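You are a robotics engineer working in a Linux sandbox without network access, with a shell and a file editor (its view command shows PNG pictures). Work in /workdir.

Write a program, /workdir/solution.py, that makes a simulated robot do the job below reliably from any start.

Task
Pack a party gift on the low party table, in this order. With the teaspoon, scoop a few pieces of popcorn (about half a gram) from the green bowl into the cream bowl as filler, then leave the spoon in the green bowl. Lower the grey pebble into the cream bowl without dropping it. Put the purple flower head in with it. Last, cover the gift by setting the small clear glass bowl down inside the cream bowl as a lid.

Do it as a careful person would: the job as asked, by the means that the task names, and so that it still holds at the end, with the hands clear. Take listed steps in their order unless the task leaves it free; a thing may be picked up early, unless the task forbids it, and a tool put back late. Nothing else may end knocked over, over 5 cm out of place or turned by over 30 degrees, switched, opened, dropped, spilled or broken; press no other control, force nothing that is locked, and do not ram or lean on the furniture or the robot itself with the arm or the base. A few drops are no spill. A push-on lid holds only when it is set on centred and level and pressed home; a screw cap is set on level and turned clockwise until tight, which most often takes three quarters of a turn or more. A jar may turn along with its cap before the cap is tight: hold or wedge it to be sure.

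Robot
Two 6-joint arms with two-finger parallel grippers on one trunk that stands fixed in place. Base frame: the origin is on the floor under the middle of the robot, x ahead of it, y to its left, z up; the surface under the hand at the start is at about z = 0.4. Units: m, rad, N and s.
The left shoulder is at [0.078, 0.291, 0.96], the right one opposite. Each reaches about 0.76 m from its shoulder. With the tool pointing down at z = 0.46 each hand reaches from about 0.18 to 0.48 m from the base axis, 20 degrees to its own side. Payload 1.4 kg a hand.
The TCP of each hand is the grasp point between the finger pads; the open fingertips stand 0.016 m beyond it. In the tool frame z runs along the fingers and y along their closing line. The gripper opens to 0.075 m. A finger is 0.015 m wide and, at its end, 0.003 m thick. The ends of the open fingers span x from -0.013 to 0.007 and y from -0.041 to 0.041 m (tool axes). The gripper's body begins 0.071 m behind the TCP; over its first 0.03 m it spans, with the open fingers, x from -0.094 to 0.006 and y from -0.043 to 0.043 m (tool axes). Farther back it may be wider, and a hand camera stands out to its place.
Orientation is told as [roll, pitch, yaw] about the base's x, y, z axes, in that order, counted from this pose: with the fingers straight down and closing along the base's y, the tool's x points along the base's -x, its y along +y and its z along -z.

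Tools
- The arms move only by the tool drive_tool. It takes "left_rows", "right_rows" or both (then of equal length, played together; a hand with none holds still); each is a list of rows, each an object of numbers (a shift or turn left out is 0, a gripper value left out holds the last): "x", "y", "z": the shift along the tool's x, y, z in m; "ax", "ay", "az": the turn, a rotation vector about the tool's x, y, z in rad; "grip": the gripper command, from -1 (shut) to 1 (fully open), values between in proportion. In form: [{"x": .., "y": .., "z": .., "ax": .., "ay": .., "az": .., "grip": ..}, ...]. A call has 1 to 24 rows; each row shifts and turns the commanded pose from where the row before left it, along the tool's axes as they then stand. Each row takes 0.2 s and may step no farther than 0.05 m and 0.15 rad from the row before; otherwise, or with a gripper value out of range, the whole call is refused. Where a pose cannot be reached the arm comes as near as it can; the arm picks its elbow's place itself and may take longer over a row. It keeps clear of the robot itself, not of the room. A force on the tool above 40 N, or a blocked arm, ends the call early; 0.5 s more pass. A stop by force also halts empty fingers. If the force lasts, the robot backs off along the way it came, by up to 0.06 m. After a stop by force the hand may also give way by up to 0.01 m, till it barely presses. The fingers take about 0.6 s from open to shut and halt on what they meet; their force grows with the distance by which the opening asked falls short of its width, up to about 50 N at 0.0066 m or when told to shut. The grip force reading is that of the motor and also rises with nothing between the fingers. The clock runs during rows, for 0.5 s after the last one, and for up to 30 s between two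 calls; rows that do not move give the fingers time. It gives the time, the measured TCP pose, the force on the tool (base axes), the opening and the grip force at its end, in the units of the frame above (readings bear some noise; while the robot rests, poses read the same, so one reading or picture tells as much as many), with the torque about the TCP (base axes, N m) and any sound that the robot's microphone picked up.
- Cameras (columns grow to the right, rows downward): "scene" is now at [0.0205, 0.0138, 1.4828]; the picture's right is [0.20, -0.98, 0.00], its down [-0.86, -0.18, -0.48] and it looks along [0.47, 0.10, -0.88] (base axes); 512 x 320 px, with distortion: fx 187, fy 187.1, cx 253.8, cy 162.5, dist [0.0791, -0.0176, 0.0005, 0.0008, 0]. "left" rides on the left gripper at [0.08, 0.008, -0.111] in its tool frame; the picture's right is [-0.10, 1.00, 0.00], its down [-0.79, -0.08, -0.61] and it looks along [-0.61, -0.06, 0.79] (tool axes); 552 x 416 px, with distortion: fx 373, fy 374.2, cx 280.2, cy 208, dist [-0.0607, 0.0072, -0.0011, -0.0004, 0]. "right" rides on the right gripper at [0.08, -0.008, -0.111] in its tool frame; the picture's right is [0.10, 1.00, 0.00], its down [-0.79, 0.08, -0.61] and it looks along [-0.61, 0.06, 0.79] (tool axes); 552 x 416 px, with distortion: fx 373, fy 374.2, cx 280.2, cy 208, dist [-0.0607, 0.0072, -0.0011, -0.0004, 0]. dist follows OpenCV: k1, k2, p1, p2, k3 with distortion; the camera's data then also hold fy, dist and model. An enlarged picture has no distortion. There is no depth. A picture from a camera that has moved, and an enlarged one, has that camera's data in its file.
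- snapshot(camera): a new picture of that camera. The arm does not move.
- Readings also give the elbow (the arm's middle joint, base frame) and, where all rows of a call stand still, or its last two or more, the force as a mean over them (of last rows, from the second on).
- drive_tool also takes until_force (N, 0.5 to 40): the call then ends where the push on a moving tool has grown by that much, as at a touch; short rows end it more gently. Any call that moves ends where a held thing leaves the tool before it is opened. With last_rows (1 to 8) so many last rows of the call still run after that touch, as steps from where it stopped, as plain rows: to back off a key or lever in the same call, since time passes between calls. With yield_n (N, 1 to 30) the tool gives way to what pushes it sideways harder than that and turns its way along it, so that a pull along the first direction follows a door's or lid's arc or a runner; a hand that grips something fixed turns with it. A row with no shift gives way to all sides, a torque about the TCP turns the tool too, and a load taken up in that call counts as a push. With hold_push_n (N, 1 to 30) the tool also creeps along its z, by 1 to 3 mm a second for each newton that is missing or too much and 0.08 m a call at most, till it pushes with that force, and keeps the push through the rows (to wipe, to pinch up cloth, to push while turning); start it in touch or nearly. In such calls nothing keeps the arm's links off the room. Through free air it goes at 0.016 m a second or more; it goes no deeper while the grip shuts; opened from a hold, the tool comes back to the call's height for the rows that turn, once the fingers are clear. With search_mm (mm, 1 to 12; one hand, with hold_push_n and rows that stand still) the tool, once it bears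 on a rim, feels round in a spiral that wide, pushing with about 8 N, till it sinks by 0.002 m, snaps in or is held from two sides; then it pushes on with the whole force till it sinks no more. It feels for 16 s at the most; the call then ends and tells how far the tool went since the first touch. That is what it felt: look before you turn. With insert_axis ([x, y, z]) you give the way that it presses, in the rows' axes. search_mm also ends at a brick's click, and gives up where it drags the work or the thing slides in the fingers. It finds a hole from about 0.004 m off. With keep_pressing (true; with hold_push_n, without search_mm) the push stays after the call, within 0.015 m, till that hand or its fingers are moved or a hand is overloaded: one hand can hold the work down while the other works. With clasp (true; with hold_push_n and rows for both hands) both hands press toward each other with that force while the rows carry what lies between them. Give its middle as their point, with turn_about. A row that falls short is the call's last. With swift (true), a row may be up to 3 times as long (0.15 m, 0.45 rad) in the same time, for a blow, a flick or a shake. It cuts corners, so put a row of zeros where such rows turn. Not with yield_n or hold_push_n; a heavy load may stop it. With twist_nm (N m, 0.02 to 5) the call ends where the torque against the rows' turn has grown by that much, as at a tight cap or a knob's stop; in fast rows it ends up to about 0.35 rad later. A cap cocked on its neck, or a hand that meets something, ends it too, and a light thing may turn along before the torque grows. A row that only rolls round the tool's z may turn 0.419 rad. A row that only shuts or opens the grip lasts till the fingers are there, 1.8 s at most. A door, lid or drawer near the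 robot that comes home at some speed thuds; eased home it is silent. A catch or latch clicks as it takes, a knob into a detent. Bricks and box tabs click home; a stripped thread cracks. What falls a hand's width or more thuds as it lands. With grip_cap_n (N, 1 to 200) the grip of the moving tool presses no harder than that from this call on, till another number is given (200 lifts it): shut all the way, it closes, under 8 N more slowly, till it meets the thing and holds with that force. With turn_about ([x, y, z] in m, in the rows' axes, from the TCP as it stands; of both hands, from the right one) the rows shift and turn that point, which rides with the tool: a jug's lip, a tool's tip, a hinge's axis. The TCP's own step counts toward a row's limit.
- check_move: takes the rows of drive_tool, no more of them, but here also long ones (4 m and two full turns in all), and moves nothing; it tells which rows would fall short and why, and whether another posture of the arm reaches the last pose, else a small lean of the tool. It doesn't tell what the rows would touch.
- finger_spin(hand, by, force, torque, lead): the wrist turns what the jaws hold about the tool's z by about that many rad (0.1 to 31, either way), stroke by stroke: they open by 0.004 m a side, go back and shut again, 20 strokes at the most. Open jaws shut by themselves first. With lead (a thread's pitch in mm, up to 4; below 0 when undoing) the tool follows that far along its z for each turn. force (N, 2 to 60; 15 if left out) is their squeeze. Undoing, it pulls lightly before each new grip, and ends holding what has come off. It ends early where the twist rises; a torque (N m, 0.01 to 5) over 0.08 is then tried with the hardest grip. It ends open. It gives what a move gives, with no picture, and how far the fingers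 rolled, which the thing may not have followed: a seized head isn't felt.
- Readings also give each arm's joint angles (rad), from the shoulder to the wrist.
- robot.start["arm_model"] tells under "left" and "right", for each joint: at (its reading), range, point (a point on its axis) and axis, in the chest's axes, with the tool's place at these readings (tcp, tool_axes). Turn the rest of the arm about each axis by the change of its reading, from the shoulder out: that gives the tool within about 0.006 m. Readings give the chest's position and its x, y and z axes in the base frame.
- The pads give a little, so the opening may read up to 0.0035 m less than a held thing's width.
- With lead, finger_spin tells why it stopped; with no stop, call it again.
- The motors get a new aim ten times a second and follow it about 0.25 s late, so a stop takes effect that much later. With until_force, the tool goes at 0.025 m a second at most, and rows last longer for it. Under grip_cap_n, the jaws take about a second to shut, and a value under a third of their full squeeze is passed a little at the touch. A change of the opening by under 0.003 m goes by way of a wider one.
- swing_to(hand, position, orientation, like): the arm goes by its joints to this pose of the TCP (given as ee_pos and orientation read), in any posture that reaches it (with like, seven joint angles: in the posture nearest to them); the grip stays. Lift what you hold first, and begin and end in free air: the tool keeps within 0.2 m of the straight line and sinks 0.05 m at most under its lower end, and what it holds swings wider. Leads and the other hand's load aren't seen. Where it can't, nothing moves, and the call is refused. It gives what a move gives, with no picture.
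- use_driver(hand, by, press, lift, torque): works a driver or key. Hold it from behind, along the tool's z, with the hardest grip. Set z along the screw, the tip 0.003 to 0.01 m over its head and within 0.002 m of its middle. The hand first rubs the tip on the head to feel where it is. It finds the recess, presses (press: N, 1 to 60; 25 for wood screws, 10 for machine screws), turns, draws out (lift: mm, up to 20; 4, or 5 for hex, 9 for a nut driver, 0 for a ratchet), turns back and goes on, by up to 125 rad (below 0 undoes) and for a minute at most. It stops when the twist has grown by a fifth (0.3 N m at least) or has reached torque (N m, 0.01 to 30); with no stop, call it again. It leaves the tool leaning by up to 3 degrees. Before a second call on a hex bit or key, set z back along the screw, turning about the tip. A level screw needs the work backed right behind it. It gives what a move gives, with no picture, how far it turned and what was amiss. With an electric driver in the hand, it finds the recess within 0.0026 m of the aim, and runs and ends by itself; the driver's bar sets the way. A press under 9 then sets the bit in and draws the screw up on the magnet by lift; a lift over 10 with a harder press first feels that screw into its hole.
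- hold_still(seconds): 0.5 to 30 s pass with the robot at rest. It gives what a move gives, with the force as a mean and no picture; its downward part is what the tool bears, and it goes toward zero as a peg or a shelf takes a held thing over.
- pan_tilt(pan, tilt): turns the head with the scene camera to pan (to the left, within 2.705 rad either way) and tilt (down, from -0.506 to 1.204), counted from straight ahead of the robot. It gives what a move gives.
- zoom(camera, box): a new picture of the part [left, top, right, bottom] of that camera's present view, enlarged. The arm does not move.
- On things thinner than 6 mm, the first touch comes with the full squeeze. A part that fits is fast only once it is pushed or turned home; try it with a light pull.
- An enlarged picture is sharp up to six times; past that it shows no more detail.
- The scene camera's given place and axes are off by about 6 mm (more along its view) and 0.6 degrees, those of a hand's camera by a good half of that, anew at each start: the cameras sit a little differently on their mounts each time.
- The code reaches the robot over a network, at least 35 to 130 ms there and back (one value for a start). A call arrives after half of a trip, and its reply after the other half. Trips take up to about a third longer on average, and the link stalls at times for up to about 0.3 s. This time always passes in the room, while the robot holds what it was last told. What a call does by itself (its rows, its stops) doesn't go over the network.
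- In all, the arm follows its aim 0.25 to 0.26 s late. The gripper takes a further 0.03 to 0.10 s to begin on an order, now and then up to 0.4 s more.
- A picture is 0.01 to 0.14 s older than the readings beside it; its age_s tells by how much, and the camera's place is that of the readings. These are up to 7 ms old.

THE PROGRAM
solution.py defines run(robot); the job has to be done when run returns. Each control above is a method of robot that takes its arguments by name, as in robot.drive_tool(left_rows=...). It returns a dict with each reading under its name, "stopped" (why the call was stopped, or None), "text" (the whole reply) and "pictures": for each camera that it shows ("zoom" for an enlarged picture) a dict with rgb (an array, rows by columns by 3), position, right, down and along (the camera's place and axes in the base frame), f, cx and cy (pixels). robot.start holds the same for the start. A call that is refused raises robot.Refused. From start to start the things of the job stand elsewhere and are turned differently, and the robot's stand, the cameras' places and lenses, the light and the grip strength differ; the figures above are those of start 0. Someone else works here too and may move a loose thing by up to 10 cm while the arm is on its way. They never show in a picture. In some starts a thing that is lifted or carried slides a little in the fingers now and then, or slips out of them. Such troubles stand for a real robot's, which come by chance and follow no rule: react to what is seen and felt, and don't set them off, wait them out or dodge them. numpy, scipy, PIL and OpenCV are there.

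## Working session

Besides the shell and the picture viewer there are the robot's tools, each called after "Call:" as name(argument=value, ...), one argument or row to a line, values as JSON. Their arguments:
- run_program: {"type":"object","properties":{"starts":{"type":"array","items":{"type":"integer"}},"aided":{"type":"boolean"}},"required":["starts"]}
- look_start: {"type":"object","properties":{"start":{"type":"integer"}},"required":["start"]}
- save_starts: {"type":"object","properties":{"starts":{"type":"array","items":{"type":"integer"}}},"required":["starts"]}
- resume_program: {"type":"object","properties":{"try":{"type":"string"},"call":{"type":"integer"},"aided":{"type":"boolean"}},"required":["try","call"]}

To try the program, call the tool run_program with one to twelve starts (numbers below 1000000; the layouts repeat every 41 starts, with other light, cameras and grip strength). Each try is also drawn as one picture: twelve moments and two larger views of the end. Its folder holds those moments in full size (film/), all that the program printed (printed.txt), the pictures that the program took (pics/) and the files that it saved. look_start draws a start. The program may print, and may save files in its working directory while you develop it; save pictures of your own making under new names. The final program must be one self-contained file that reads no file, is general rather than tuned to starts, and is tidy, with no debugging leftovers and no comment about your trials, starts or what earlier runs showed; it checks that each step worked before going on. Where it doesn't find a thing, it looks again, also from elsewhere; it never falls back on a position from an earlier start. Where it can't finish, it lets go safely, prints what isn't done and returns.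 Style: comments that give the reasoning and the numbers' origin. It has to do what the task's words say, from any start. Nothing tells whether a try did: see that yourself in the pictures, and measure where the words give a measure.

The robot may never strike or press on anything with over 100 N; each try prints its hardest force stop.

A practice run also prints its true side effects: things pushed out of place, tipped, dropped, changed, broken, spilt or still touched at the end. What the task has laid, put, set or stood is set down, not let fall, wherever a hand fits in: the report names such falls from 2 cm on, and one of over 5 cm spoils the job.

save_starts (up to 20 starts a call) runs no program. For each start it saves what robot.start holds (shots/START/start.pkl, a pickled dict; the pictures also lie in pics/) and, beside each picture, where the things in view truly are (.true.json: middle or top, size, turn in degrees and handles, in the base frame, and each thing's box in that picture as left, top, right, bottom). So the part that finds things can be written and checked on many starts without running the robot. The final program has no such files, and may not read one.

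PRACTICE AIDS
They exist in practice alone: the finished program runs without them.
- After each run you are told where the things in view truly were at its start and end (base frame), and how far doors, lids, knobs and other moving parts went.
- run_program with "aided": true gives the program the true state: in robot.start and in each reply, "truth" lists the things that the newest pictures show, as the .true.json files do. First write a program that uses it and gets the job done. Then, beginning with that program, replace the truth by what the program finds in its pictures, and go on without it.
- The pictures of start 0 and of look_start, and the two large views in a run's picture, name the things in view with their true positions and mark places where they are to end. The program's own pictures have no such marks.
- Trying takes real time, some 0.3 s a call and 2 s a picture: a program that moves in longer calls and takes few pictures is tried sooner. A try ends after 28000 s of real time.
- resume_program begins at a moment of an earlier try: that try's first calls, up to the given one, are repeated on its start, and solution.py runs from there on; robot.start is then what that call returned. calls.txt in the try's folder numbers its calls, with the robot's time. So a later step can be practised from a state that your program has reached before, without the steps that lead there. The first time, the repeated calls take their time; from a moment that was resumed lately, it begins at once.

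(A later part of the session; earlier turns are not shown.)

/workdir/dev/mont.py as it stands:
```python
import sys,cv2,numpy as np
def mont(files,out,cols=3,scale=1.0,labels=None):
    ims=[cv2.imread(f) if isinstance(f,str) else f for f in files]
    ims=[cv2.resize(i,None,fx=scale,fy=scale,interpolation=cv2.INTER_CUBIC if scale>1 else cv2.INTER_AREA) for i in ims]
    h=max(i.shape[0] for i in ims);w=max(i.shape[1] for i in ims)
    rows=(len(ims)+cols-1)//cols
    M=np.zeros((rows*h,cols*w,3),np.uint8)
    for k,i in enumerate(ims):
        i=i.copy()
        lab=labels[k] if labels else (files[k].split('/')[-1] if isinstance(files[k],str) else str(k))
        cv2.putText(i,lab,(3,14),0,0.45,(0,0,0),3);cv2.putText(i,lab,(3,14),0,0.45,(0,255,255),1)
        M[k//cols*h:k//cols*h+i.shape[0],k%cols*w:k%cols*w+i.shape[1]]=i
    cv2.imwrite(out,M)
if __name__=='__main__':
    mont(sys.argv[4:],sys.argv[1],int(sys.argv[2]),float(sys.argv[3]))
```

```bash
cd /workdir; cat src/50_world.py src/60_planning.py src/65_search.py src/68_handling.py
```

```text
# --------------------------------------------------------------------------- the world


class World:
    """The robot, its two hands, and what is known of the things on the table."""

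    def __init__(self, robot):
        self.robot = robot
        self.chains = {side: Chain(robot.start, side) for side in ARMS}
        self.belief = Belief(self.chains)
        self.joints = None
        self.read(robot.start)
        self.hands = {side: Hand(self, side) for side in ARMS}
        self.lenses = dict(robot.start["pictures"])
        self.mounts = {side: np.linalg.inv(self.chains[side].forward(self.joints[side]))
                       @ camera_pose(self.lenses[side]) for side in ARMS}
        self.papers = {camera: [] for camera in self.lenses}
        self.table_view = self.table_corners = None
        self.handled = set()  # the things that the fingers have been at

    def read(self, reading):
        joints = {side: np.array(reading[side + "_joint angles"])[JOINTS] for side in ARMS}
        for side in ARMS if self.joints else ():
            self.belief.travel(side, np.linalg.norm(joints[side] - self.joints[side]))
        self.reading, self.joints = reading, joints
        self.openings = {side: reading[side + "_grip_width"] for side in ARMS}

    def call(self, control, **arguments):
        reply = getattr(self.robot, control)(**arguments)
        if "left_joint angles" in reply:
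            self.read(reply)
        return reply

    def where(self, name):
        return self.belief.thing(name, self.joints)

    def place(self, name):
        return place_of(self.where(name))

    def turn_head(self, pan, tilt):
        self.call("pan_tilt", pan=pan, tilt=tilt)
        picture = self.call("snapshot", camera="scene")["pictures"]["scene"]
        self.mounts["scene"] = camera_pose(picture)

    def view(self, camera, point=None, size=None):
        """A new view; with point, enlarged to show about size (m) from top to bottom there."""
        if point is None:
            picture = self.call("snapshot", camera=camera)["pictures"][camera]
        else:
            lens, pose = self.lenses[camera], self.mounts[camera]
            if camera in ARMS:
                pose = self.hands[camera].pose() @ pose
            point = apply(np.linalg.inv(pose), np.array([point]))[0]
            ray = point[:2] / point[Z]
            ray = ray * np.polyval([lens["dist"][1], lens["dist"][0], 1], ray @ ray)
            whole = np.array(lens["rgb"].shape[1::-1])
            half = whole / 2 * np.clip(size * lens["f"] / point[Z] / whole[1], 1 / 6, 1)
            middle = np.clip(ray * lens["f"] + [lens["cx"], lens["cy"]], half, whole - half)
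            frame = [float(edge) for edge in (*middle - half, *middle + half)]
            picture = self.call("zoom", camera=camera, box=frame)["pictures"]["zoom"]
        return View(picture, camera, self.mounts[camera], self.joints, self.openings, self.belief,
                    self.papers[camera])

    def learn(self, name, sighting):
        """Take a sighting into the belief, unless it does not fit what is known."""
        view, belief = sighting.view, self.belief

        def misfit(state):
            pose = np.linalg.inv(view.pose(state)) @ belief.thing(name, view.joints, state)
            return sighting.errors(pose) / sighting.noise

        arms = [side for side in ARMS if side in (view.camera, belief.holder[name])]
        entries = [name, view.camera + " camera"] + arms + [side + " give" for side in arms]
        return belief.update(misfit, entries, limit=50)

    def ground(self, name, point):
        """The point under this one that the thing would rest on: in a bowl, or on the table."""
        height = TABLE
        if name == "glass bowl" and self.is_over(point, "cream bowl"):
            height += BOWL_FLOOR + PEBBLE_SIZE[Z]
        elif name in ("pebble", "flower") and any(self.is_over(point, bowl) for bowl in VESSELS):
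            height += BOWL_FLOOR
        return np.r_[point[:2], height]

    def stands(self, name):
        """Whether the thing has been found, and is in no hand."""
        return name in self.belief.anchor and not self.belief.holder[name]

    def is_over(self, point, bowl):
        return self.stands(bowl) and apart(point, self.place(bowl)) < 55 * MM

    def settle(self, name, pose):
        """The thing has been moved or let go: it rests at about this pose."""
        foot = self.ground(name, place_of(pose))
        spread = ON_TABLE if foot[Z] == TABLE else ANYHOW
        if name == "pebble" and self.is_over(foot, "glass bowl"):
            spread = IN_BOWL
        self.belief.put(name, shift(*foot) @ turn(Z, bearing(pose[:3, X])), spread)

    def accept(self, name, sighting):
        """Learn from a sighting. If it does not fit, the thing has been moved, or it is a poor one."""
        if self.stands(name):
            if self.learn(name, sighting):
                return
            if apart(place_of(sighting.pose), self.place(name)) < 12 * MM and sighting.share < 0.9:
                return
        # One view tells the direction of a thing far better than its distance.
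        view, point = sighting.view, place_of(sighting.pose)
        foot = view.on_level(view.pixels(point[None]), self.ground(name, point)[Z])[0]
        self.settle(name, shift(*foot - point) @ sighting.pose)
        self.learn(name, sighting)

    def see(self, view, name, reach=0.13):
        """Find a thing near where it was; tells whether.

        The reach covers the 10 cm by which someone else may have moved it.
        """
        middle = self.ground(name, self.place(name))
        sighting = LOOKS[name].find(view, middle, reach, self.where(name))
        if sighting:
            self.accept(name, sighting)
        return sighting is not None

    def find_table(self, view):
        """The table's top is the convex hull of the largest patch of plain paper."""
        paper = cv2.morphologyEx(view.bare(), cv2.MORPH_OPEN, np.ones((5, 5)))
        patches = cv2.findContours(paper, cv2.RETR_EXTERNAL, cv2.CHAIN_APPROX_SIMPLE)[0]
        self.table_view = view
        self.table_corners = cv2.convexHull(max(patches, key=cv2.contourArea))[:, 0]

    def inland(self, points):
        """How far inside the paper's edge these points lie."""
        corners = self.table_view.on_level(self.table_corners, TABLE)[:, :2]
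        sides = ConvexHull(corners).equations
        return -(points[..., :2] @ sides[:, :2].T + sides[:, 2]).max(-1)

    def find_fingers(self, views):
        """The fingertips' places in a hand's pictures tell how its camera sits on it."""
        view = views[0]
        half = view.openings[view.camera] / 2
        for sign in (-1, 1):
            tip = (FINGERTIP + [0, half, 0]) * [1, sign, 1]

            def pixel(state, tip=tip):
                mount = view.mount @ nudge(self.belief.entry(view.camera + " camera", state))
                return view.flatten(apply(np.linalg.inv(mount), tip[None]))[0]

            found = [fingertip(v, pixel(None)) for v in views]
            found = [p for p in found if p is not None]
            if found:
                seen = np.median(found, axis=0)
                self.belief.update(lambda state: pixel(state) - seen, [view.camera + " camera"], 20)

    def room(self, points, ignore=()):
        """The least distance of each set of points from the bowls."""
        room = np.ones(points.shape[:-2])
        for name, vessel in VESSELS.items():
            if self.stands(name) and name not in ignore:
                room = np.minimum(room, vessel.distance(points, self.place(name)).min(-1, initial=1))
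        return room


# --------------------------------------------------------------------------- choosing poses

CLUTTER = 12 * MM  # what the hand's body keeps above the table: brushes lie there, 6 mm high


def outward(hand, point):
    """The direction from the hand's shoulder to a point."""
    return bearing(np.asarray(point) - hand.chain.base)


def fingertips(pose, opening):
    """The corners of both fingers' ends."""
    corners = box([-7, 6], [0, 3], [16]) + [0, opening / 2, 0]
    return apply(pose, np.r_[corners, corners * [1, -1, 1]])


def lowered(pose, opening, height):
    """The pose moved up or down until the fingers' lowest corner is at that height."""
    return shift(z=height - fingertips(pose, opening)[..., Z].min(-1)) @ pose


def choose(hand, ways, cost, opening, load=NOTHING, ignore=(), least_room=1 * MM):
    """The index of the best of these ways, each a row of poses, or None if none will do.

    A way has to be within reach, and to keep the hand and its load (points in the tool
    frame) off the bowls. Costs count like radians of unwanted turn; joints within 0.08
    rad of a limit add to them, and so does room of less than 10 mm.
    """
    reserve = hand.reserve(ways).min(-1)
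    cost = np.where(reserve >= 0, cost + 5 * np.maximum(0.08 - reserve, 0), np.inf)
    points = hand_skin(hand.side, opening)
    body = points[:, Z] < -60 * MM
    order, best = np.argsort(cost), (np.inf, None)
    for first in range(0, min(len(order), 1500), 10):
        batch = order[first:first + 10]
        if cost[batch[0]] >= best[0]:
            break
        placed = apply(ways[batch], points)
        room = np.minimum(hand.world.room(placed, ignore),
                          placed[..., body, Z].min(-1) - TABLE - CLUTTER)
        room = np.minimum(room, hand.world.room(apply(ways[batch], load), ignore)).min(-1)
        total = np.where(room > least_room, cost[batch] + 60 * np.maximum(0.01 - room, 0), np.inf)
        if total.min() < best[0]:
            best = total.min(), batch[total.argmin()]
    return best[1]


def best_way(hand, ways, *arguments, **options):
    best = choose(hand, ways, *arguments, **options)
    if best is None:
        raise Trouble(f"the {hand.side} arm has no way to get there")
    return ways[best]


def raised(poses, *heights):
    """For each of the poses, a row of it lifted by these heights."""
    return shift(z=np.array(heights)) @ poses[:, None]


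def vantage(hand, point, distance, aside=0.0, least_lean=0.0):
    """A pose from which the camera looks down on point, at about that distance.

    The point is put a quarter of the way up the picture, where no finger hides it.
    """
    azimuth, lean, far = grid(np.arange(-30, 31, 10) * DEG, np.arange(least_lean, 0.9, 5 * DEG),
                              distance * np.array([1, 1.15, 1.3, 1.5]))
    poses = aimed(outward(hand, point) + aside + azimuth, lean)
    sight = place_of(poses @ hand.world.mounts[hand.side] @ shift(0, -0.27 * far, far))
    poses = shift(*(point - sight).T) @ poses
    cost = lean + 3 * far + 0.3 * abs(azimuth) + 100 * np.maximum(CLEAR + 0.02 - poses[:, Z, 3], 0)
    return best_way(hand, poses[:, None], cost, WIDEST, hand.load())[0]




# --------------------------------------------------------------------------- looking for things

BOWLS = ("green bowl", "cream bowl")


def park(hand):
    """Up and out to the side, where the arm hides nothing from the head."""
    sign = 1 if hand.side == "left" else -1
    hand.travel(shift(0.33, sign * 0.46, 0.70) @ aimed(sign * 0.5, 0.0))


def pick_out(world, names, views, middles):
    """Take in the best sighting of each thing in these views. Gives the names not found."""
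    missing = []
    for name in names:
        found = [LOOKS[name].find(view, middle, 0.24) for view, middle in zip(views, middles)]
        best = max(filter(None, found), key=lambda s: s.score * s.share * s.shown, default=None)
        if best:
            world.accept(name, best)
        else:
            missing.append(name)
    return missing


def search(world, *names):
    """Look for things all over the table: with the head, and then with the hands' cameras."""
    for hand in world.hands.values():
        park(hand)
    middles = [np.array([0.47, y, TABLE]) for y in (-0.26, 0, 0.26)]
    names = pick_out(world, names, [world.view("scene", m, 0.42) for m in middles], middles)
    for side, ys in (("left", (0.1, 0.3)), ("right", (-0.1, -0.3))):
        hand = world.hands[side]
        for middle in (np.array([0.48, y, TABLE]) for y in ys if names):
            hand.travel(vantage(hand, middle, 0.33))
            names = pick_out(world, names, [world.view(side)], [middle])
            park(hand)
    if names:
        raise Trouble(f"the {names[0]} is not to be found")


def glance(hand, name):
    """One picture from the hand: tells whether the thing was found in it.

    The bowls are taken in whenever they show, since they tie the views together.
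    """
    world = hand.world
    view = world.view(hand.side)
    for bowl in VESSELS:
        if bowl != name and world.stands(bowl):
            in_view = np.isfinite(view.sample(view.light, view.pixels(world.place(bowl)[None])))
            world.see(view, bowl, reach=0.13 if in_view else 0.03)
    return world.see(view, name)


def has_stayed(hand, name):
    """Look, without moving, whether a thing is still where it was. Someone may have moved it."""
    world = hand.world
    before = world.place(name)
    seen = glance(hand, name) or world.see(world.view("scene", before, 0.35), name)
    return seen and apart(world.place(name), before) < 12 * MM


def calibrate(hand, bowl):
    """Three views of a bowl from different sides show how the arm's readings err."""
    world, views = hand.world, []
    inward = 1 if hand.side == "right" else -1
    hand.grip(WIDEST)
    for distance, aside, lean in ((0.33, 0, 0), (0.28, 0.5, 0), (0.25, -0.3, 25 * DEG)):
        hand.travel(vantage(hand, world.place(bowl) + [0, 0, 0.05], distance, inward * aside, lean))
        views.append(world.view(hand.side))
        for name in BOWLS:
            world.see(views[-1], name)
    world.find_fingers(views)


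def inspect(hand, name):
    """Find a thing from close by. If it does not show, look from elsewhere, then all over."""
    world = hand.world
    for aside in (0, 0.6, 0, -0.6, 0.3):
        before = world.place(name)
        hand.travel(vantage(hand, before + [0, 0, LOOKS[name].height], 0.23, aside))
        if glance(hand, name):
            if apart(world.place(name), before) < 40 * MM:  # else it was at the picture's edge
                return
        elif aside:
            search(world, name)
    raise Trouble(f"the {name} does not show from close by")


# --------------------------------------------------------------------------- taking and letting go
# A grasp is a pose of the tool in the thing's frame.

# How well a thing's pose in the fingers is known: along it, across the closing line, and upward.
IN_HAND = np.array([2 * MM, 0.5 * MM, 1.5 * MM, 4 * DEG, 2 * DEG, 1 * DEG])
HOVER = 50 * MM


def pinch(axes, opening, point, clearance=0.0):
    """Poses with these axes that have point between the fingers, and their ends at that height."""
    pose = lowered(axes, opening, clearance)
    along = (point[..., Z] - pose[..., Z, 3]) / pose[..., Z, Z]
    offset = point - place_of(pose) - along[..., None] * pose[..., :3, Z]
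    return shift(offset[..., X], offset[..., Y]) @ pose


def best_grasp(hand, name, grasps, cost, opening, **options):
    """The best of these grasps, or None. Feeling for the table takes 5 mm of reach beyond it."""
    ways = raised(hand.world.where(name) @ grasps, -5 * MM, HOVER)
    ways[hand.reserve(ways[:, 0]) > 0, 0, Z, 3] += 5 * MM
    best = choose(hand, ways, cost, opening, **options)
    return None if best is None else grasps[best]


def come_down(hand, name, grasp, opening, above=0.0):
    """Bring the open fingers down to a grasp, or to that much above it, with a look on the way."""
    world = hand.world
    hand.grip(opening)
    hand.travel(shift(z=HOVER) @ world.where(name) @ grasp)
    if not has_stayed(hand, name):
        raise Trouble(f"the {name} is not where it was")
    world.handled.add(name)
    goal = hand.within_reach(shift(z=above) @ world.where(name) @ grasp)
    near = goal @ shift(z=-20 * MM)
    hand.move(near, step=10 * MM)
    hand.settle(near)
    hand.move(goal, step=4 * MM)


def touch_down(hand, name, grasp, opening):
    """Come down to a grasp on a flat thing: the last millimetres are felt, not seen."""
    come_down(hand, name, grasp, opening, above=6 * MM)
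    if not hand.feel_down(24 * MM):
        raise Trouble("the fingers did not find the table")


def draw_in(hand, name, points):
    """Lay a fingertip on a thing that is too far to grasp, and draw it 5 cm nearer.

    points are the places for the finger, in the thing's frame; the nearest is best. The
    finger clings to the thing better than the paper does. The arm reaches farthest
    with the fingers open, leaning by 47 degrees and rolled by 45.
    """
    world, strokes, costs = hand.world, [], []
    aside, spin = grid(np.arange(-40, 41, 20) * DEG, np.array([45, -45]) * DEG)
    for point in apply(world.where(name), points):
        way = outward(hand, point)
        back = shift(-0.06 * np.cos(way), -0.06 * np.sin(way))  # the arm gives way by 1-2 cm
        for axes, turned in zip(aimed(way + aside, 47 * DEG, spin), abs(aside)):
            tips = fingertips(axes, WIDEST)
            pose = shift(*point - tips[tips[:, Z].argmin()]) @ axes
            start = hand.within_reach(pose)
            strokes.append([start, back @ start, pose])
            costs.append(turned + 20 * apart(point, hand.chain.base)
                         + 100 * apart(place_of(start), place_of(pose)))
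    strokes = np.array(strokes)
    best = choose(hand, strokes[:, :2], np.array(costs), WIDEST)
    if best is None:
        raise Trouble(f"the {name} is out of reach")
    come_down(hand, name, np.linalg.inv(world.where(name)) @ strokes[best, 2], WIDEST, above=6 * MM)
    hand.feel_down(14 * MM)
    stroke = place_of(strokes[best, 1] - strokes[best, 0])
    hand.move(shift(*stroke) @ hand.aimed_pose(), step=4 * MM, touching=True)
    hand.rise(HOVER)


def take(hand, name, grasp, force, least, most):
    """Shut the fingers, which have to stop at a width between least and most."""
    world, opening = hand.world, hand.opening
    if not least < hand.grip(0, force) < most:
        hand.grip(opening)
        raise Trouble(f"the fingers missed the {name}")
    # The fingers centre the thing; only its place across the closing line is taken from sight.
    across = np.cross(grasp[:3, Y], [0, 0, 1])
    error = place_of(np.linalg.inv(world.where(name)) @ hand.pose()) - place_of(grasp)
    grasp = shift(*across * (error @ across)) @ grasp
    hand.source = world.where(name)
    world.belief.put(name, np.linalg.inv(grasp), IN_HAND, hand.side)
    hand.rise(10 * MM, step=4 * MM)


def let_go(hand, gap):
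    """Open the fingers by gap, draw them out along their length, and rise."""
    name = hand.holds
    pose = hand.world.where(name)
    hand.grip(hand.opening + gap)
    hand.world.settle(name, pose)
    out = hand.pose() @ shift(z=-25 * MM)
    hand.follow([out, shift(z=HOVER / 2) @ out], step=6 * MM)


def sink_to(hand, pose, above):
    near = shift(z=above + 15 * MM) @ pose
    hand.follow([shift(z=hand.pose()[Z, 3] - pose[Z, 3]) @ pose, near], step=10 * MM)
    hand.settle(near)
    hand.move(shift(z=above) @ pose, step=4 * MM)


def set_down(hand, pose, gap=16 * MM):
    """Set the held thing down by feel, so that it rests at this pose."""
    tool = hand.within_reach(pose @ np.linalg.inv(hand.held()))
    if apart(place_of(tool), place_of(hand.pose())) > 20 * MM:
        hand.travel(shift(z=30 * MM) @ tool, step=20 * MM, swing=6 * DEG)
    sink_to(hand, tool, above=6 * MM)
    if not hand.feel_down(24 * MM):
        raise Trouble(f"the {hand.holds} did not come to rest")
    let_go(hand, gap)
```

```bash
cd /workdir; cat src/35_looks.py src/37_popcorn.py src/40_motion.py; cat dev/debug.py
```

```text
class BowlLook(Look):
    """Both snack bowls are bluer than the paper, the cream by 0.2 and the green by 0.55.

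    Their glazed outsides mirror the paper, so it is the bright rim that is traced.
    """

    cell = 3 * MM
    border = 25 * MM  # the middle may be filled
    least_step = 0.08

    def __init__(self, green):
        super().__init__(np.concatenate([ring(r, z, 90) for r, z in BOWL_LIP]), BOWL_RIM)
        self.is_green = green

    def likeness(self, view):
        if self.is_green:
            return ramp(view.blue, 0.2, 0.35) * ramp(view.green, 0.04, 0.09)
        return (ramp(view.blue, 0.05, 0.12) * ramp(view.blue, 0.45, 0.35)
                * ramp(abs(view.green), 0.08, 0.05) * ramp(view.light, -0.3, -0.1))

    def contrast(self, view):
        return view.blue + np.maximum(view.light, -0.6) / 2

    def clean(self, view, rays):
        inside = rays(-2.5)
        return (view.sample(view.blue, inside) > 0.07) & (view.sample(view.light, inside) > -0.3)


class GlassLook(Look):
    """Of the clear bowl only the scalloped rim shows well, as a ring of dark dashes."""

    border = 6 * MM
    band = 6 * MM
    least_share = 0.55
    least_step = 0.1
    roughness = 0.7 * MM

    def __init__(self):
        super().__init__(ring(GLASS_WALL[-1, 0], GLASS_WALL[-1, 1], 90), GLASS_RIM)

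    def likeness(self, view):
        return ramp(view.texture, 0.015, 0.05)

    def contrast(self, view):
        return -np.maximum(view.light, -0.5)


class PebbleLook(Look):
    """The pebble is told by the daisy painted on its top: a yellow dot amid five teal ones.

    Its grey outline is lost among the glass's reflections. One teal dot is small,
    so the four large ones give the way that the pebble points.
    """

    def __init__(self):
        super().__init__(DAISY, DAISY[0, Z])

    @staticmethod
    def dots(view, mask):
        """The pixels of the green enough patches in mask, largest first."""
        mask = np.uint8(mask & (view.green > 0.1) & ~view.hidden)
        _, _, stats, centres = cv2.connectedComponentsWithStats(mask, connectivity=4)
        return centres[1:][np.argsort(-stats[1:, cv2.CC_STAT_AREA])]

    def find(self, view, middle, reach, last=None):
        yellow, teal = self.dots(view, view.blue < -0.15), self.dots(view, view.blue > 0.45)
        centres = view.on_level(yellow, middle[Z] + DAISY[0, Z])
        for pixel, centre in zip(yellow, centres):
            spokes = view.on_level(teal, middle[Z] + DAISY[1:, Z].mean()) - centre
            near = np.flatnonzero(np.linalg.norm(spokes, axis=1) < 15 * MM)[:4]
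            if len(near) < 4 or apart(centre, middle) > reach:
                continue
            yaw = bearing(spokes[near].sum(0))
            near = near[np.argsort(wrap(bearing(spokes[near]) - yaw))]
            sighting = Sighting(view, np.repeat(DAISY, 2, 0), np.tile(np.eye(2), (5, 1)),
                                np.repeat(np.r_[[pixel], teal[near]], 2, 0))
            pose = shift(*centre[:2], middle[Z]) @ turn(Z, yaw)
            start = np.linalg.inv(view.pose()) @ pose
            scale = view.focal / start[Z, 3]
            six = sighting.fit(start, np.zeros(6), ANYHOW, scale * 0.5 * MM)
            if abs(sighting.errors(start @ nudge(six))).max() < scale * 1.5 * MM:
                sighting.pose = pose @ turn(Z, six[5])
                sighting.noise, sighting.score = scale * 1.2 * MM, 1.0
                return sighting
        return None


class FlowerLook(Look):
    """Purple: far bluer than the paper and short of green."""

    band = 8 * MM
    roughness = 1.5 * MM

    def __init__(self):
        super().__init__(ring(PETAL_TIPS[0], PETAL_TIPS[1]), PETAL_TIPS[1])

    def likeness(self, view):
        return ramp(view.blue, 0.25, 0.5) * ramp(view.green, -0.08, -0.2)

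    def contrast(self, view):
        """The purple patches with the notches between their petals filled."""
        purple = cv2.morphologyEx(np.uint8(self.likeness(view) > 0.5), cv2.MORPH_OPEN, None)
        for patch in cv2.findContours(purple, cv2.RETR_EXTERNAL, cv2.CHAIN_APPROX_SIMPLE)[0]:
            cv2.fillConvexPoly(purple, cv2.convexHull(patch), 1)
        return np.float32(purple)


class SpoonLook(Look):
    """Polished steel mirrors the grey room: bluer than the paper, and lighter or darker."""

    band = 6 * MM
    yaws = np.arange(0, 360, 4) * DEG
    least_share = 0.6
    least_step = 0.08
    roughness = 0.5 * MM
    convex = False

    def __init__(self):
        super().__init__(np.r_[SPOON_LINE, SPOON_LINE[::-1] * [1, -1, 1]], 7 * MM)

    def likeness(self, view):
        """All that is not paper, so that the table's patterned edge has no free surround."""
        unlike = np.hypot(view.blue, self.relief(view) / 2)
        return np.maximum(ramp(unlike, 0.08, 0.2), ramp(view.light, -0.4, -0.6))

    def contrast(self, view):
        relief = self.relief(view)  # down to -0.3 it may be the spoon's shadow
        return np.minimum(view.blue + np.maximum(np.maximum(relief, -relief - 0.3), 0) / 2, 0.35)

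    @staticmethod
    def relief(view):
        """Brightness counted from that of the paper nearby."""
        around = cv2.medianBlur(np.uint8(255 * ramp(view.light, -1, 1)), 51) / 127.5 - 1
        return view.light - np.clip(around, -0.4, 0.3)


class HandleLook(SpoonLook):
    """The end of the spoon that sticks out of the fingers, in a frame at the place where they hold it."""

    def __init__(self, frame):
        super().__init__()
        self.points = apply(np.linalg.inv(frame), self.points[self.points[:, X] < 10 * MM])

    def clean(self, view, rays):
        return abs(view.sample(view.green, rays(4))) < 0.05  # not against the green bowl


def spoon_on_rim(view, bowl):
    """The pose of a spoon that lies in the bowl with its handle over the rim, or None.

    The handle is a streak of glints and dark lines across the smooth glaze and paper.
    A spoon with its cup on the bowl's floor dips by 33 degrees.
    """
    side, skew, out = grid(np.arange(0, 360, 1.5) * DEG, np.arange(-21, 22, 3) * DEG,
                           np.arange(15, 51, 5) * MM)
    poses = (shift(*bowl) @ turn(Z, side) @ shift(-69 * MM, 0, BOWL_RIM) @ turn(Z, skew)
             @ turn(Y, 33 * DEG) @ shift(SPOON_LINE[0, X] - out))
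    along = np.arange(-78, -9, 4) * MM
    line = np.c_[along, 0 * along, np.interp(along, SPOON_LINE[::-1, X], SPOON_LINE[::-1, Z])]
    rough = ramp(view.texture, 0.015, 0.05)
    left, middle, right = (view.sample(rough, view.pixels(apply(poses, line + [0, y * MM, 0])))
                           for y in (-11, 0, 11))
    streak = np.nan_to_num(middle - np.maximum(left, right))
    scores = np.mean(streak * np.sign(along - SPOON_LINE[-1, X] + 2 * MM), axis=1)
    return poses[scores.argmax()] if scores.max() > 0.45 else None


LOOKS = {"green bowl": BowlLook(green=True), "cream bowl": BowlLook(green=False),
         "glass bowl": GlassLook(), "pebble": PebbleLook(), "flower": FlowerLook(),
         "spoon": SpoonLook()}




def discs(view, likeness, middle, reach):
    """The centres of the pieces of popcorn within reach of middle, given on middle's level.

    Discs of a piece's size are laid on the map one by one. A piece is lighter or yellower
    than what is around it, by 0.1 or more. That tells it from a tint that the pieces cast
    on the glaze, and shows where the discs belong in a cluster.
    """
    scale = view.focal / np.linalg.norm(middle - place_of(view.pose()))
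    radius = scale * PIECE_SIZE[X] / 2
    likeness = np.float32(likeness * ~view.hidden)
    core = cv2.getStructuringElement(cv2.MORPH_ELLIPSE, (2 * round(0.8 * radius) + 1,) * 2)
    relief = np.subtract(*[cv2.GaussianBlur(view.light - view.blue, (0, 0), k * radius)
                           for k in (0.4, 1)])
    within = np.zeros(likeness.shape, np.uint8)
    cv2.circle(within, np.int32(view.pixels(middle[None])[0]), int(reach * scale), 1, -1)
    pixels = []
    while True:
        cover = cv2.filter2D(likeness, -1, core / core.sum()) * within * (relief > 0.05)
        if cover.max() < 0.7:
            return view.on_level(np.reshape(pixels, (-1, 2)), middle[Z])
        pixels.append(cv2.minMaxLoc(np.where(cover < 0.7, -1, cover + relief))[3])
        cv2.circle(likeness, pixels[-1], round(radius), 0, -1)


def pieces_in_bowl(view, bowl):
    """The pieces are yellow or off-white; even the white are 0.1 less blue than the cream glaze."""
    glaze = np.concatenate([ring(r * MM, r * MM / 2) for r in range(10, 60, 10)]) + bowl
    usual = np.nanpercentile(view.sample(view.blue, view.pixels(glaze)), 60)
    return discs(view, ramp(usual - view.blue, 0.04, 0.08), bowl + [0, 0, 15 * MM], 47 * MM)


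def popcorn_in_green(view):
    """How much each pixel looks like popcorn and not like the green glaze, which is 0.55 blue."""
    return ramp(view.blue, 0.3, 0.2)


def pieces_on_spoon(view, cup):
    """The white pieces are lighter than the paper behind, and less blue than the steel's gleam."""
    white = ramp(view.light, 0.02, 0.1) * ramp(view.blue, 0.225, 0.185)
    yellow = ramp(view.blue, 0.02, -0.03) * ramp(view.green, 0.025, 0.045)
    likeness = np.maximum(white, yellow * ramp(view.light, -0.5, -0.3))
    return discs(view, likeness, cup + [0, 0, 10 * MM], 32 * MM)
# --------------------------------------------------------------------------- moving

# How far friction leaves each joint behind its command (rad), from the readings of slow moves.
LAG = np.array([0.003, 0.012, 0.004, 0.004, 0.004, 0.004])
WIDEST = 75 * MM
NOTHING = np.zeros((0, 3))  # the points of an empty hand's load
CLEAR = TABLE + 0.09  # hand and load travel above this; a bowl with the spoon in it is 80 mm high


class Hand:
    """Moves one arm so that its tool truly gets to a pose.

    Two errors are made up for. The belief tells what the readings get wrong.
    Friction acts like play: a joint stops LAG short of its command, so every
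    command leads by that much in the way that the joint is turning.
    """

    def __init__(self, world, side):
        self.world, self.side, self.chain = world, side, world.chains[side]
        self.aim = self.command = self.joints
        self.way = self.run = np.zeros(6)  # each joint's last direction, and how far it went so
        self.squeeze = 200  # the cap on the fingers' force
        self.source = None  # the pose from which the thing in the fingers was taken
        # Within the joints' ranges, the shoulder keeps from turning into the trunk, the
        # elbow from being straight, and the wrist from folding the camera onto the forearm.
        self.low = np.maximum(self.chain.low + LAG, [-np.inf, 0, 0.42, -1.0, -np.inf, -np.inf])
        self.high = np.minimum(self.chain.high - LAG, [0.93] + [np.inf] * 5)

    @property
    def joints(self):
        return self.world.joints[self.side]

    @property
    def opening(self):
        return self.world.openings[self.side]

    @property
    def holds(self):
        """The name of the thing in the fingers, or None."""
        holders = self.world.belief.holder
        return next((name for name in holders if holders[name] == self.side), None)

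    def pose(self):
        return self.world.belief.tool(self.side, self.world.joints)

    def held(self):
        """The pose of the thing in the fingers, in the tool's frame."""
        return np.linalg.inv(self.pose()) @ self.world.where(self.holds)

    def load(self):
        return apply(self.held(), SKINS[self.holds]) if self.holds else NOTHING

    def has_lost(self):
        """The fingers keep pressing, so they shut when a thing slips out. Empty they read 0-0.6 mm."""
        return self.holds is not None and self.opening < 1 * MM

    def posture(self, pose):
        """The readings at which the tool has this pose."""
        return self.chain.inverse(pose) - self.world.belief.joint_error(self.side)

    def reserve(self, pose):
        """How far (rad) the posture for a pose is from the nearest limit; below 0 if beyond."""
        posture = self.posture(pose)
        return np.nan_to_num(np.minimum(posture - self.low, self.high - posture).min(-1), nan=-1)

    def within_reach(self, pose):
        """The pose, drawn toward the shoulder by as much as it takes to reach it."""
        way, back = bearing(place_of(pose) - self.chain.base), np.arange(0, 80, 0.5) * MM
        poses = shift(-back * np.cos(way), -back * np.sin(way)) @ pose
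        return poses[np.argmax(self.reserve(poses) >= 0)]

    def play(self, postures, touching=False):
        """Go through postures, one each 0.2 s. In touch, the unmade part of a move is kept."""
        if not np.all(np.isfinite(postures)):
            raise Trouble("a pose is out of reach")
        rows = []
        for posture in np.clip(postures, self.chain.low + LAG, self.chain.high - LAG):
            change = posture - self.aim
            moves = abs(change) > 0.001  # the readings' last digit
            way = np.where(moves, np.sign(change), self.way)
            self.run = self.run * (way == self.way) + abs(change) * moves
            self.aim, self.way = np.where(moves, posture, self.aim), way
            command = np.where(moves, posture + way * LAG, self.command)
            before, after = self.chain.forward(np.array([self.command, command]))
            for pose in between(before, after, 0.049, 0.148):  # the limits of a row
                step = map(float, six_of(np.linalg.inv(before) @ pose))
                rows.append(dict(zip(("x", "y", "z", "ax", "ay", "az"), step)))
                before = pose
            self.command = command
        for first in range(0, len(rows), 24):
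            self.drive(rows[first:first + 24])
            if self.has_lost():
                self.halt(f"the {self.holds} has slipped out")
        if not touching:
            # A joint that followed is at the edge of its play, whatever the sums say.
            followed = self.run - (self.aim - self.joints) * self.way > 0.0015
            lead = np.where(followed, self.way * LAG, np.clip(self.command - self.joints, -LAG, LAG))
            short = np.linalg.norm(place_of(self.aimed_pose() - self.pose()))
            self.aim, self.command, self.run = self.joints, self.joints + lead, np.zeros(6)
            if short > 30 * MM:  # a free move ends within 12 mm
                raise Trouble(f"the {self.side} arm fell short")

    def drive(self, rows, **options):
        stopped = self.world.call("drive_tool", **{self.side + "_rows": rows}, **options)["stopped"]
        if stopped:
            self.halt(stopped)

    def halt(self, reason):
        self.aim = self.command = self.joints
        self.run = np.zeros(6)
        raise Trouble(f"the {self.side} arm halted: {reason}")

    def follow(self, poses, step=25 * MM, swing=6 * DEG, touching=False):
        """Go along straight lines through these poses, at most step and swing in 0.2 s."""
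        way = [self.aimed_pose()]
        for pose in poses:
            way.extend(between(way[-1], pose, step, swing))
        self.play(self.posture(np.array(way[1:])), touching)

    def move(self, pose, **pace):
        self.follow([pose], **pace)

    def settle(self, pose, within=1.8 * MM):
        """Take out what a move has left over, slowly; a turn counts at 10 cm from the tool."""
        for _ in range(3):
            error = six_of(np.linalg.inv(self.pose()) @ pose)
            if np.linalg.norm(error * [1, 1, 1, 0.1, 0.1, 0.1]) < within:
                return
            self.move(pose, step=1.5 * MM)

    def travel(self, pose, step=35 * MM, swing=8 * DEG):
        """Rise until hand and load are clear, swing across by the joints, and come down to pose.

        Between two postures that the arm can take it can take all, which does not hold
        for a straight line near the edge of its reach.
        """
        points = np.concatenate([*hand_parts(self.side, self.opening), self.load()])
        error, here = self.world.belief.joint_error(self.side), self.pose()

        def lowest(poses):
            return apply(poses, points)[..., Z].min()

        for extra in np.arange(5, 100, 15) * MM:  # what hangs from the hand may dip on the way
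            ends = [shift(z=max(CLEAR + extra - lowest(end), 0)) @ end for end in (here, pose)]
            corners = self.posture(np.array([here, *ends, pose]))
            if lowest(self.chain.forward(np.linspace(*corners[1:3], 20) + error)) > CLEAR:
                break
        postures = []
        for a, b in zip(corners, corners[1:]):
            if np.all(np.isfinite(b - a)) and abs(b - a).max() < 0.002:
                continue
            fine = np.linspace(a, b, 201)
            poses = self.chain.forward(fine)
            length = np.linalg.norm(np.diff(place_of(poses), axis=0), axis=1).sum()
            count = np.nan_to_num(max(length / step, np.linalg.norm(b - a) / swing / 1.3))
            postures.extend(np.linspace(a, b, int(count) + 2)[1:])
        self.play(np.array(postures or [corners[-1]]))

    def aimed_pose(self):
        """Where the tool would be if nothing were in its way."""
        return self.chain.forward(self.aim + self.world.belief.joint_error(self.side))

    def feel_down(self, farthest, step=2 * MM):
        """Sink in small steps until something bears the hand; tells whether it did.

        Friction hides a light touch from the force reading, but it shows in how far
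        the tool stays behind its aim: up to 2 mm in free air, and 3 mm at about 6 N.
        """
        start = self.pose()
        for depth in np.arange(step, farthest + step, step):
            self.move(self.within_reach(shift(z=-depth) @ start), touching=True)
            if self.pose()[Z, 3] - self.aimed_pose()[Z, 3] > 2.7 * MM:
                return True
        return False

    def rise(self, height, step=15 * MM):
        self.move(shift(z=height) @ self.pose(), step=step)

    def grip(self, opening, force=200):
        """Open or shut the fingers to this width, pressing with that force at most."""
        grip = float(np.clip(2 * opening / WIDEST - 1, -1, 1))
        self.squeeze = force
        self.drive([{"grip": grip}], grip_cap_n=force)
        return self.opening


# ---- practice only: logging
import pickle, time, traceback
np.set_printoptions(precision=1, suppress=True, linewidth=200)
_LOG = open('log.txt', 'w'); _REC = []; _DRV = []; _W = [None]
def say(*a):
    print('%6.1f' % (_W[0].reading['time_s'] if _W[0] else 0), *a, file=_LOG, flush=True)
def true_poses(truth):
    out={}; B=[t for t in truth if t['name']=='snack bowl']
    names={'teaspoon':'spoon','painted pebble':'pebble','fresh flower head':'flower','glass rinse bowl':'glass bowl'}
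    for t in truth:
        n=names.get(t['name'])
        if t['name']=='snack bowl' and len(B)==2: n='green bowl' if t['centre'][1]==min(b['centre'][1] for b in B) else 'cream bowl'
        if n: out[n]=shift(t['centre'][0],t['centre'][1],t['foot_top_z'][0])@turn(Z,t['yaw']*DEG)
    return out
_init = World.__init__
def _i(self, robot):
    _init(self, robot); _W[0] = self; self.truth = robot.start.get('truth'); self.tag = ''; self.npic = 0
World.__init__ = _i
_call = World.call
def _c(self, control, **a):
    r = _call(self, control, **a); b = self.belief
    if control == 'drive_tool': _DRV.append((a, self.joints, {k: v for k, v in r.items() if k.endswith(('_pos', 'orientation', 'force', 'time_s', 'stopped', 'width'))}))
    if r.get('pictures'):
        self.truth = r.get('truth'); self.npic += 1
        _REC.append(dict(cam=a['camera'], pic=list(r['pictures'].values())[0], joints=self.joints, openings=self.openings, truth=self.truth, tag=self.tag or '/'.join(_STACK[-2:]), papers=list(self.papers[a['camera']]), t=self.reading['time_s'],
                         mean=b.mean.copy(), cov=b.cov.astype('f4'), anchor=dict(b.anchor), holder=dict(b.holder), mounts=dict(self.mounts)))
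        say('PIC', len(_REC) - 1, a['camera'], _REC[-1]['tag'])
    odd = [k for k in r if ' ' in k and not k.endswith(('joint angles', 'mean force')) and k not in ('chest position', 'chest axes', 'head pan, tilt', 'stops so far') and 'joints allow' not in k and 'it has an f' not in k]
    if odd or r.get('stopped'): say('ODD', control, r.get('stopped'), {k: r[k] for k in odd})
    return r
World.call = _c
_play = Hand.play
def _p(self, postures, touching=False):
    try: _play(self, postures, touching)
    finally:
        want = self.chain.forward(np.array(postures[-1])); got = self.chain.forward(self.joints)
        say(self.side[0], 'T' if touching else ' ', 'n%d' % len(postures), 'at', place_of(self.pose()) * 1e3, 'err', (place_of(got) - place_of(want)) * 1e3, 'dq', np.nan_to_num(np.round((self.joints - postures[-1]) * 1e3)).astype(int), 'F', np.array(self.world.reading[self.side + '_ft_force']), 'w %.1f' % (self.opening * 1e3))
Hand.play = _p
_grip = Hand.grip
def _g(self, opening, force=200):
    w = _grip(self, opening, force); say(self.side[0], 'grip %.0f cap %s -> %.1f' % (opening * 1e3, force, w * 1e3), self.world.reading[self.side + '_gripper_force']); return w
Hand.grip = _g
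_learn = World.learn
def _l(self, name, s):
    v = s.view; before = np.linalg.inv(v.pose()) @ self.belief.thing(name, v.joints)
    ok = _learn(self, name, s); after = np.linalg.inv(v.pose()) @ self.belief.thing(name, v.joints); d = six_of(np.linalg.inv(before) @ after)
    say('  learn', name, 'ok' if ok else 'REJ', 'shown %.2f share %.2f' % (s.shown, s.share), 'd', d[:3] * 1e3, d[3:] / DEG, '->', self.place(name) * 1e3, '%.0f' % (bearing(self.where(name)[:3, 0]) / DEG))
    return ok
World.learn = _l
_STACK = []
def _wrap(name):
    f = globals()[name]
    def g(*a, **k):
        _STACK.append(name); say('>>', name, *[x for x in a if isinstance(x, str)])
        try:
            r = f(*a, **k)
            if name.startswith('popcorn_'): say('COUNT', name, len(r))
            if name == 'look_at_hold':
                h = a[0]; t = [t for t in _W[0].truth or [] if t['name'] == 'teaspoon']; P = _W[0].where('spoon')
                say('ROLL %.0f' % (r / DEG), 'x %.0f' % (np.linalg.inv(h.held())[X, 3] * 1e3), *(['tilt %d/%.0f' % (t[0]['tilt'], np.arccos(P[2, 2]) / DEG)] if t and P[2, 2] > 0.85 else []))
            if name == 'flower_place':
                P = r @ a[0].held(); say('PLAN flower r %.0f tilt %.0f z %.0f' % (apart(place_of(P), _W[0].place('cream bowl')) * 1e3, np.arccos(P[2, 2]) / DEG, P[2, 3] * 1e3 - 400), (place_of(P) - _W[0].place('cream bowl')) * 1e3)
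            if name == 'has_stayed' and not r: say('NOT STAYED')
            return r
        except Trouble as e: say('TROUBLE', name, e); raise
        finally: _STACK.pop()
    g.__name__ = name; globals()[name] = g
for _n in 'flower_place flatten_spoon set_down give_up look_at_hold find_things search calibrate inspect has_stayed take_spoon pinch_spoon shifting_plan go_through_green pour popcorn_in_cream popcorn_on_spoon scoop_popcorn leave_spoon make_way rake_flower take_pebble lower_pebble draw_in take_flower put_flower take_glass set_lid over_cream is_in_cream has_spoon lift_out_spoon recover let_go'.split():
    if _n in globals(): _wrap(_n)
STEPS = [(globals()[f.__name__], t) for f, t in STEPS]
_feel = Hand.feel_down
def _f(self, *a, **k):
    r = _feel(self, *a, **k); say('TOUCH', r, 'tip %.1f' % ((fingertips(self.pose(), self.opening)[:, Z].min() - TABLE) * 1e3), 'load %.1f' % ((apply(self.pose(), self.load())[:, Z].min() - TABLE) * 1e3) if self.holds else ''); return r
Hand.feel_down = _f
_view = World.view
_NAMES = {'spoon': 'teaspoon', 'pebble': 'painted pebble', 'flower': 'fresh flower head', 'glass bowl': 'glass rinse bowl'}
def _v(self, *a, **k):
    v = _view(self, *a, **k)
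    for h in self.hands.values():
        for t in (self.truth or []):
            if h.holds and t['name'] == _NAMES[h.holds]:
                P = self.where(h.holds); T = true_poses(self.truth); off = next((place_of(T[b]) - self.place(b) for b in BOWLS[::-1] if b in T), np.zeros(3))
                say('HELD', h.holds, 'true-believed', (np.array(t['centre']) - off - apply(P, np.array([[0, 0, t['size'][2] / 2]]))[0]) * 1e3, 'yaw', t['yaw'], '%.0f' % (bearing(P[:3, 0]) / DEG), 'tilt', t['tilt'], '%.0f' % (np.arccos(min(P[2, 2], 1)) / DEG), 'w %.1f' % (h.opening * 1e3))
    return v
World.view = _v
ATTEMPTS = 1 if "spill" in globals() else 3
_run = run
def run(robot):
    try:
        _run(robot); w = _W[0]; w.tag = 'END'; w.view("scene", w.place("cream bowl") + [0, 0, 0.03], 0.3)
    except Exception:
        say(traceback.format_exc()); print("CRASH", traceback.format_exc()[-120:])
    finally: pickle.dump((robot.start, _REC), open('log.pkl', 'wb')); pickle.dump(_DRV, open('drv.pkl', 'wb'))
```

```bash
cd /workdir; for d in runs/026_*; do echo $d $(grep -a COUNT $d/log.txt | awk '{printf "%s%s ", ($3=="popcorn_on_spoon"?"s":"c"), $4}') "|" $(grep -a ROLL $d/log.txt | awk '{printf "%s ", $3}'); done; cat dev/pop.py; cat dev/load.py
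```

```text
runs/026_start10 c0 s3 c3 s3 c3 s5 c3 s4 c3 s4 c3 s5 c3 s4 c3 s4 c3 s5 c3 s4 c3 s5 c3 s5 c3 s4 c3 s4 c3 s2 c4 c4 c5 | 8 27 31 0 31 27 31 34 33 0 0 2 32 27 21 35 24 21
runs/026_start11 | 18 21 17 18 15 19 21 22 22 23 20 16 15 16 15
runs/026_start13 c0 s4 c4 c4 c3 | 0 1 4
runs/026_start14 c0 s3 c3 s2 c6 c5 c6 | 8 30 31 30
runs/026_start15 c0 s5 c5 c5 c3 | 2 6 0
runs/026_start17 c0 s3 c4 c4 c2 | 5 9 22
runs/026_start18 c0 s1 c2 s3 c4 c4 c3 | 24 10 24 30 29
runs/026_start4 c0 s4 c4 c4 c2 | 6 15 23
runs/026_start6 c0 s3 c3 s2 c5 c5 c3 | 1 4 15 13
runs/026_start7 c0 s2 c2 s1 c3 s2 c5 c5 c5 | 6 6 29 12 30
# pop.py run[,run] : popcorn counts, drawn
exec(open('/workdir/dev/load.py').read())
ims=[];lab=[]
for run in sys.argv[1].split(','):
    st,R,ch=load(run); last=None
    for i,r in enumerate(R):
        if not r['tag'].endswith(('popcorn_in_cream','popcorn_on_spoon')) or r['cam']!='scene': continue
        if len(sys.argv)>2 and sys.argv[2] not in r['tag']: continue
        w=world_of(run,i); v=view_of(run,i); v.belief=w.belief
        if r['tag'].endswith('cream'):
            w.see(v,'cream bowl'); c=w.place('cream bowl'); P=pieces_in_bowl(v,c); c=c+[0,0,.02]; half=.055
        else:
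            c=apply(w.where('spoon'),SPOON_CUP[None])[0]; P=pieces_on_spoon(v,c); half=.04
        if len(P)==0 and 'cream' in r['tag'] and last is None: last=0; continue
        im=v.rgb[...,::-1].copy(); s=v.focal/np.linalg.norm(c-place_of(v.pose()))
        for p in v.pixels(P) if len(P) else []: cv2.circle(im,(int(p[0]),int(p[1])),1,(0,0,255),-1)
        ims.append(crop(im,v.pixels(c[None])[0],half*s,190)); lab.append(f"{run.split('start')[1]}:{i} n={len(P)}")
mont(ims[:64],'/tmp/m.png',8,1.0,lab)
import glob,pickle,sys,os,json,time
sys.path.insert(0,'/workdir/dev')
for _f in sorted(glob.glob('/workdir/src/[0-9]*.py')): exec(compile(open(_f).read(),_f,'exec'))
from mont import mont
np.set_printoptions(precision=2,suppress=True,linewidth=190)
def true_poses(truth):
    out={}; B=sorted([t for t in truth if t['name']=='snack bowl'],key=lambda t:t['centre'][1])
    names={'teaspoon':'spoon','painted pebble':'pebble','fresh flower head':'flower','glass rinse bowl':'glass bowl'}
    for t in truth:
        n=names.get(t['name'])
        if t['name']=='snack bowl' and len(B)==2: n='green bowl' if t is B[0] else 'cream bowl'
        if n: out[n]=shift(t['centre'][0],t['centre'][1],t['foot_top_z'][0])@turn(Z,t['yaw']*DEG)
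    return out
def draw(view,sights=(),extra=()):
    im=view.rgb[...,::-1].copy(); im[view.hidden]=im[view.hidden]//2+np.uint8([60,0,0])
    for s in sights:
        for p in s.pixels: cv2.circle(im,(int(p[0]*4+2),int(p[1]*4+2)),4,(0,0,255),-1,shift=2)
    for P in extra:
        for p in P: cv2.circle(im,(int(p[0]*4+2),int(p[1]*4+2)),3,(0,255,0),-1,shift=2)
    return im
_C={};_P={}
def load(run):
    f=run if '/' in run else glob.glob(f'/workdir/runs/*{run}')[-1]
    if f not in _C:
        _C.clear(); st,R=pickle.load(open(f+'/log.pkl','rb')); _C[f]=(st,R,{s:Chain(st,s) for s in ARMS})
    return _C[f]
def view_of(run,i):
    st,R,ch=load(run); r=R[i]; b=Belief(ch); b.mean=r['mean'].copy(); b.cov=np.float64(r['cov']); b.anchor=dict(r['anchor']); b.holder=dict(r['holder'])
    v=View(r['pic'],r['cam'],r['mounts'][r['cam']],r['joints'],r['openings'],b,list(r.get('papers',_P.setdefault((run,r['cam']),[]))) if 'papers' in r else _P.setdefault((run,r['cam']),[])); v.rec=r; return v
def grey(m,lo,hi): return cv2.cvtColor(np.uint8(255*ramp(np.nan_to_num(m),lo,hi)),cv2.COLOR_GRAY2BGR)
def crop(im,c,h,out=300):
    M=np.float32([[out/2/h,0,out/2-c[0]*out/2/h],[0,out/2/h,out/2-c[1]*out/2/h]]); return cv2.warpAffine(im,M,(out,out),flags=cv2.INTER_LINEAR)
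def world_of(run,i):
    st,R,ch=load(run); r=R[i]; rb=type('R',(),{})(); rb.start=st; w=World(rb); b=w.belief
    b.mean=r['mean'].copy(); b.cov=np.float64(r['cov']); b.anchor=dict(r['anchor']); b.holder=dict(r['holder'])
    w.joints=dict(r['joints']); w.openings=dict(r['openings']); w.mounts=dict(r['mounts']); w.papers[r['cam']]=list(r['papers'])
    for h in w.hands.values(): h.aim=h.command=h.joints
    return w
```

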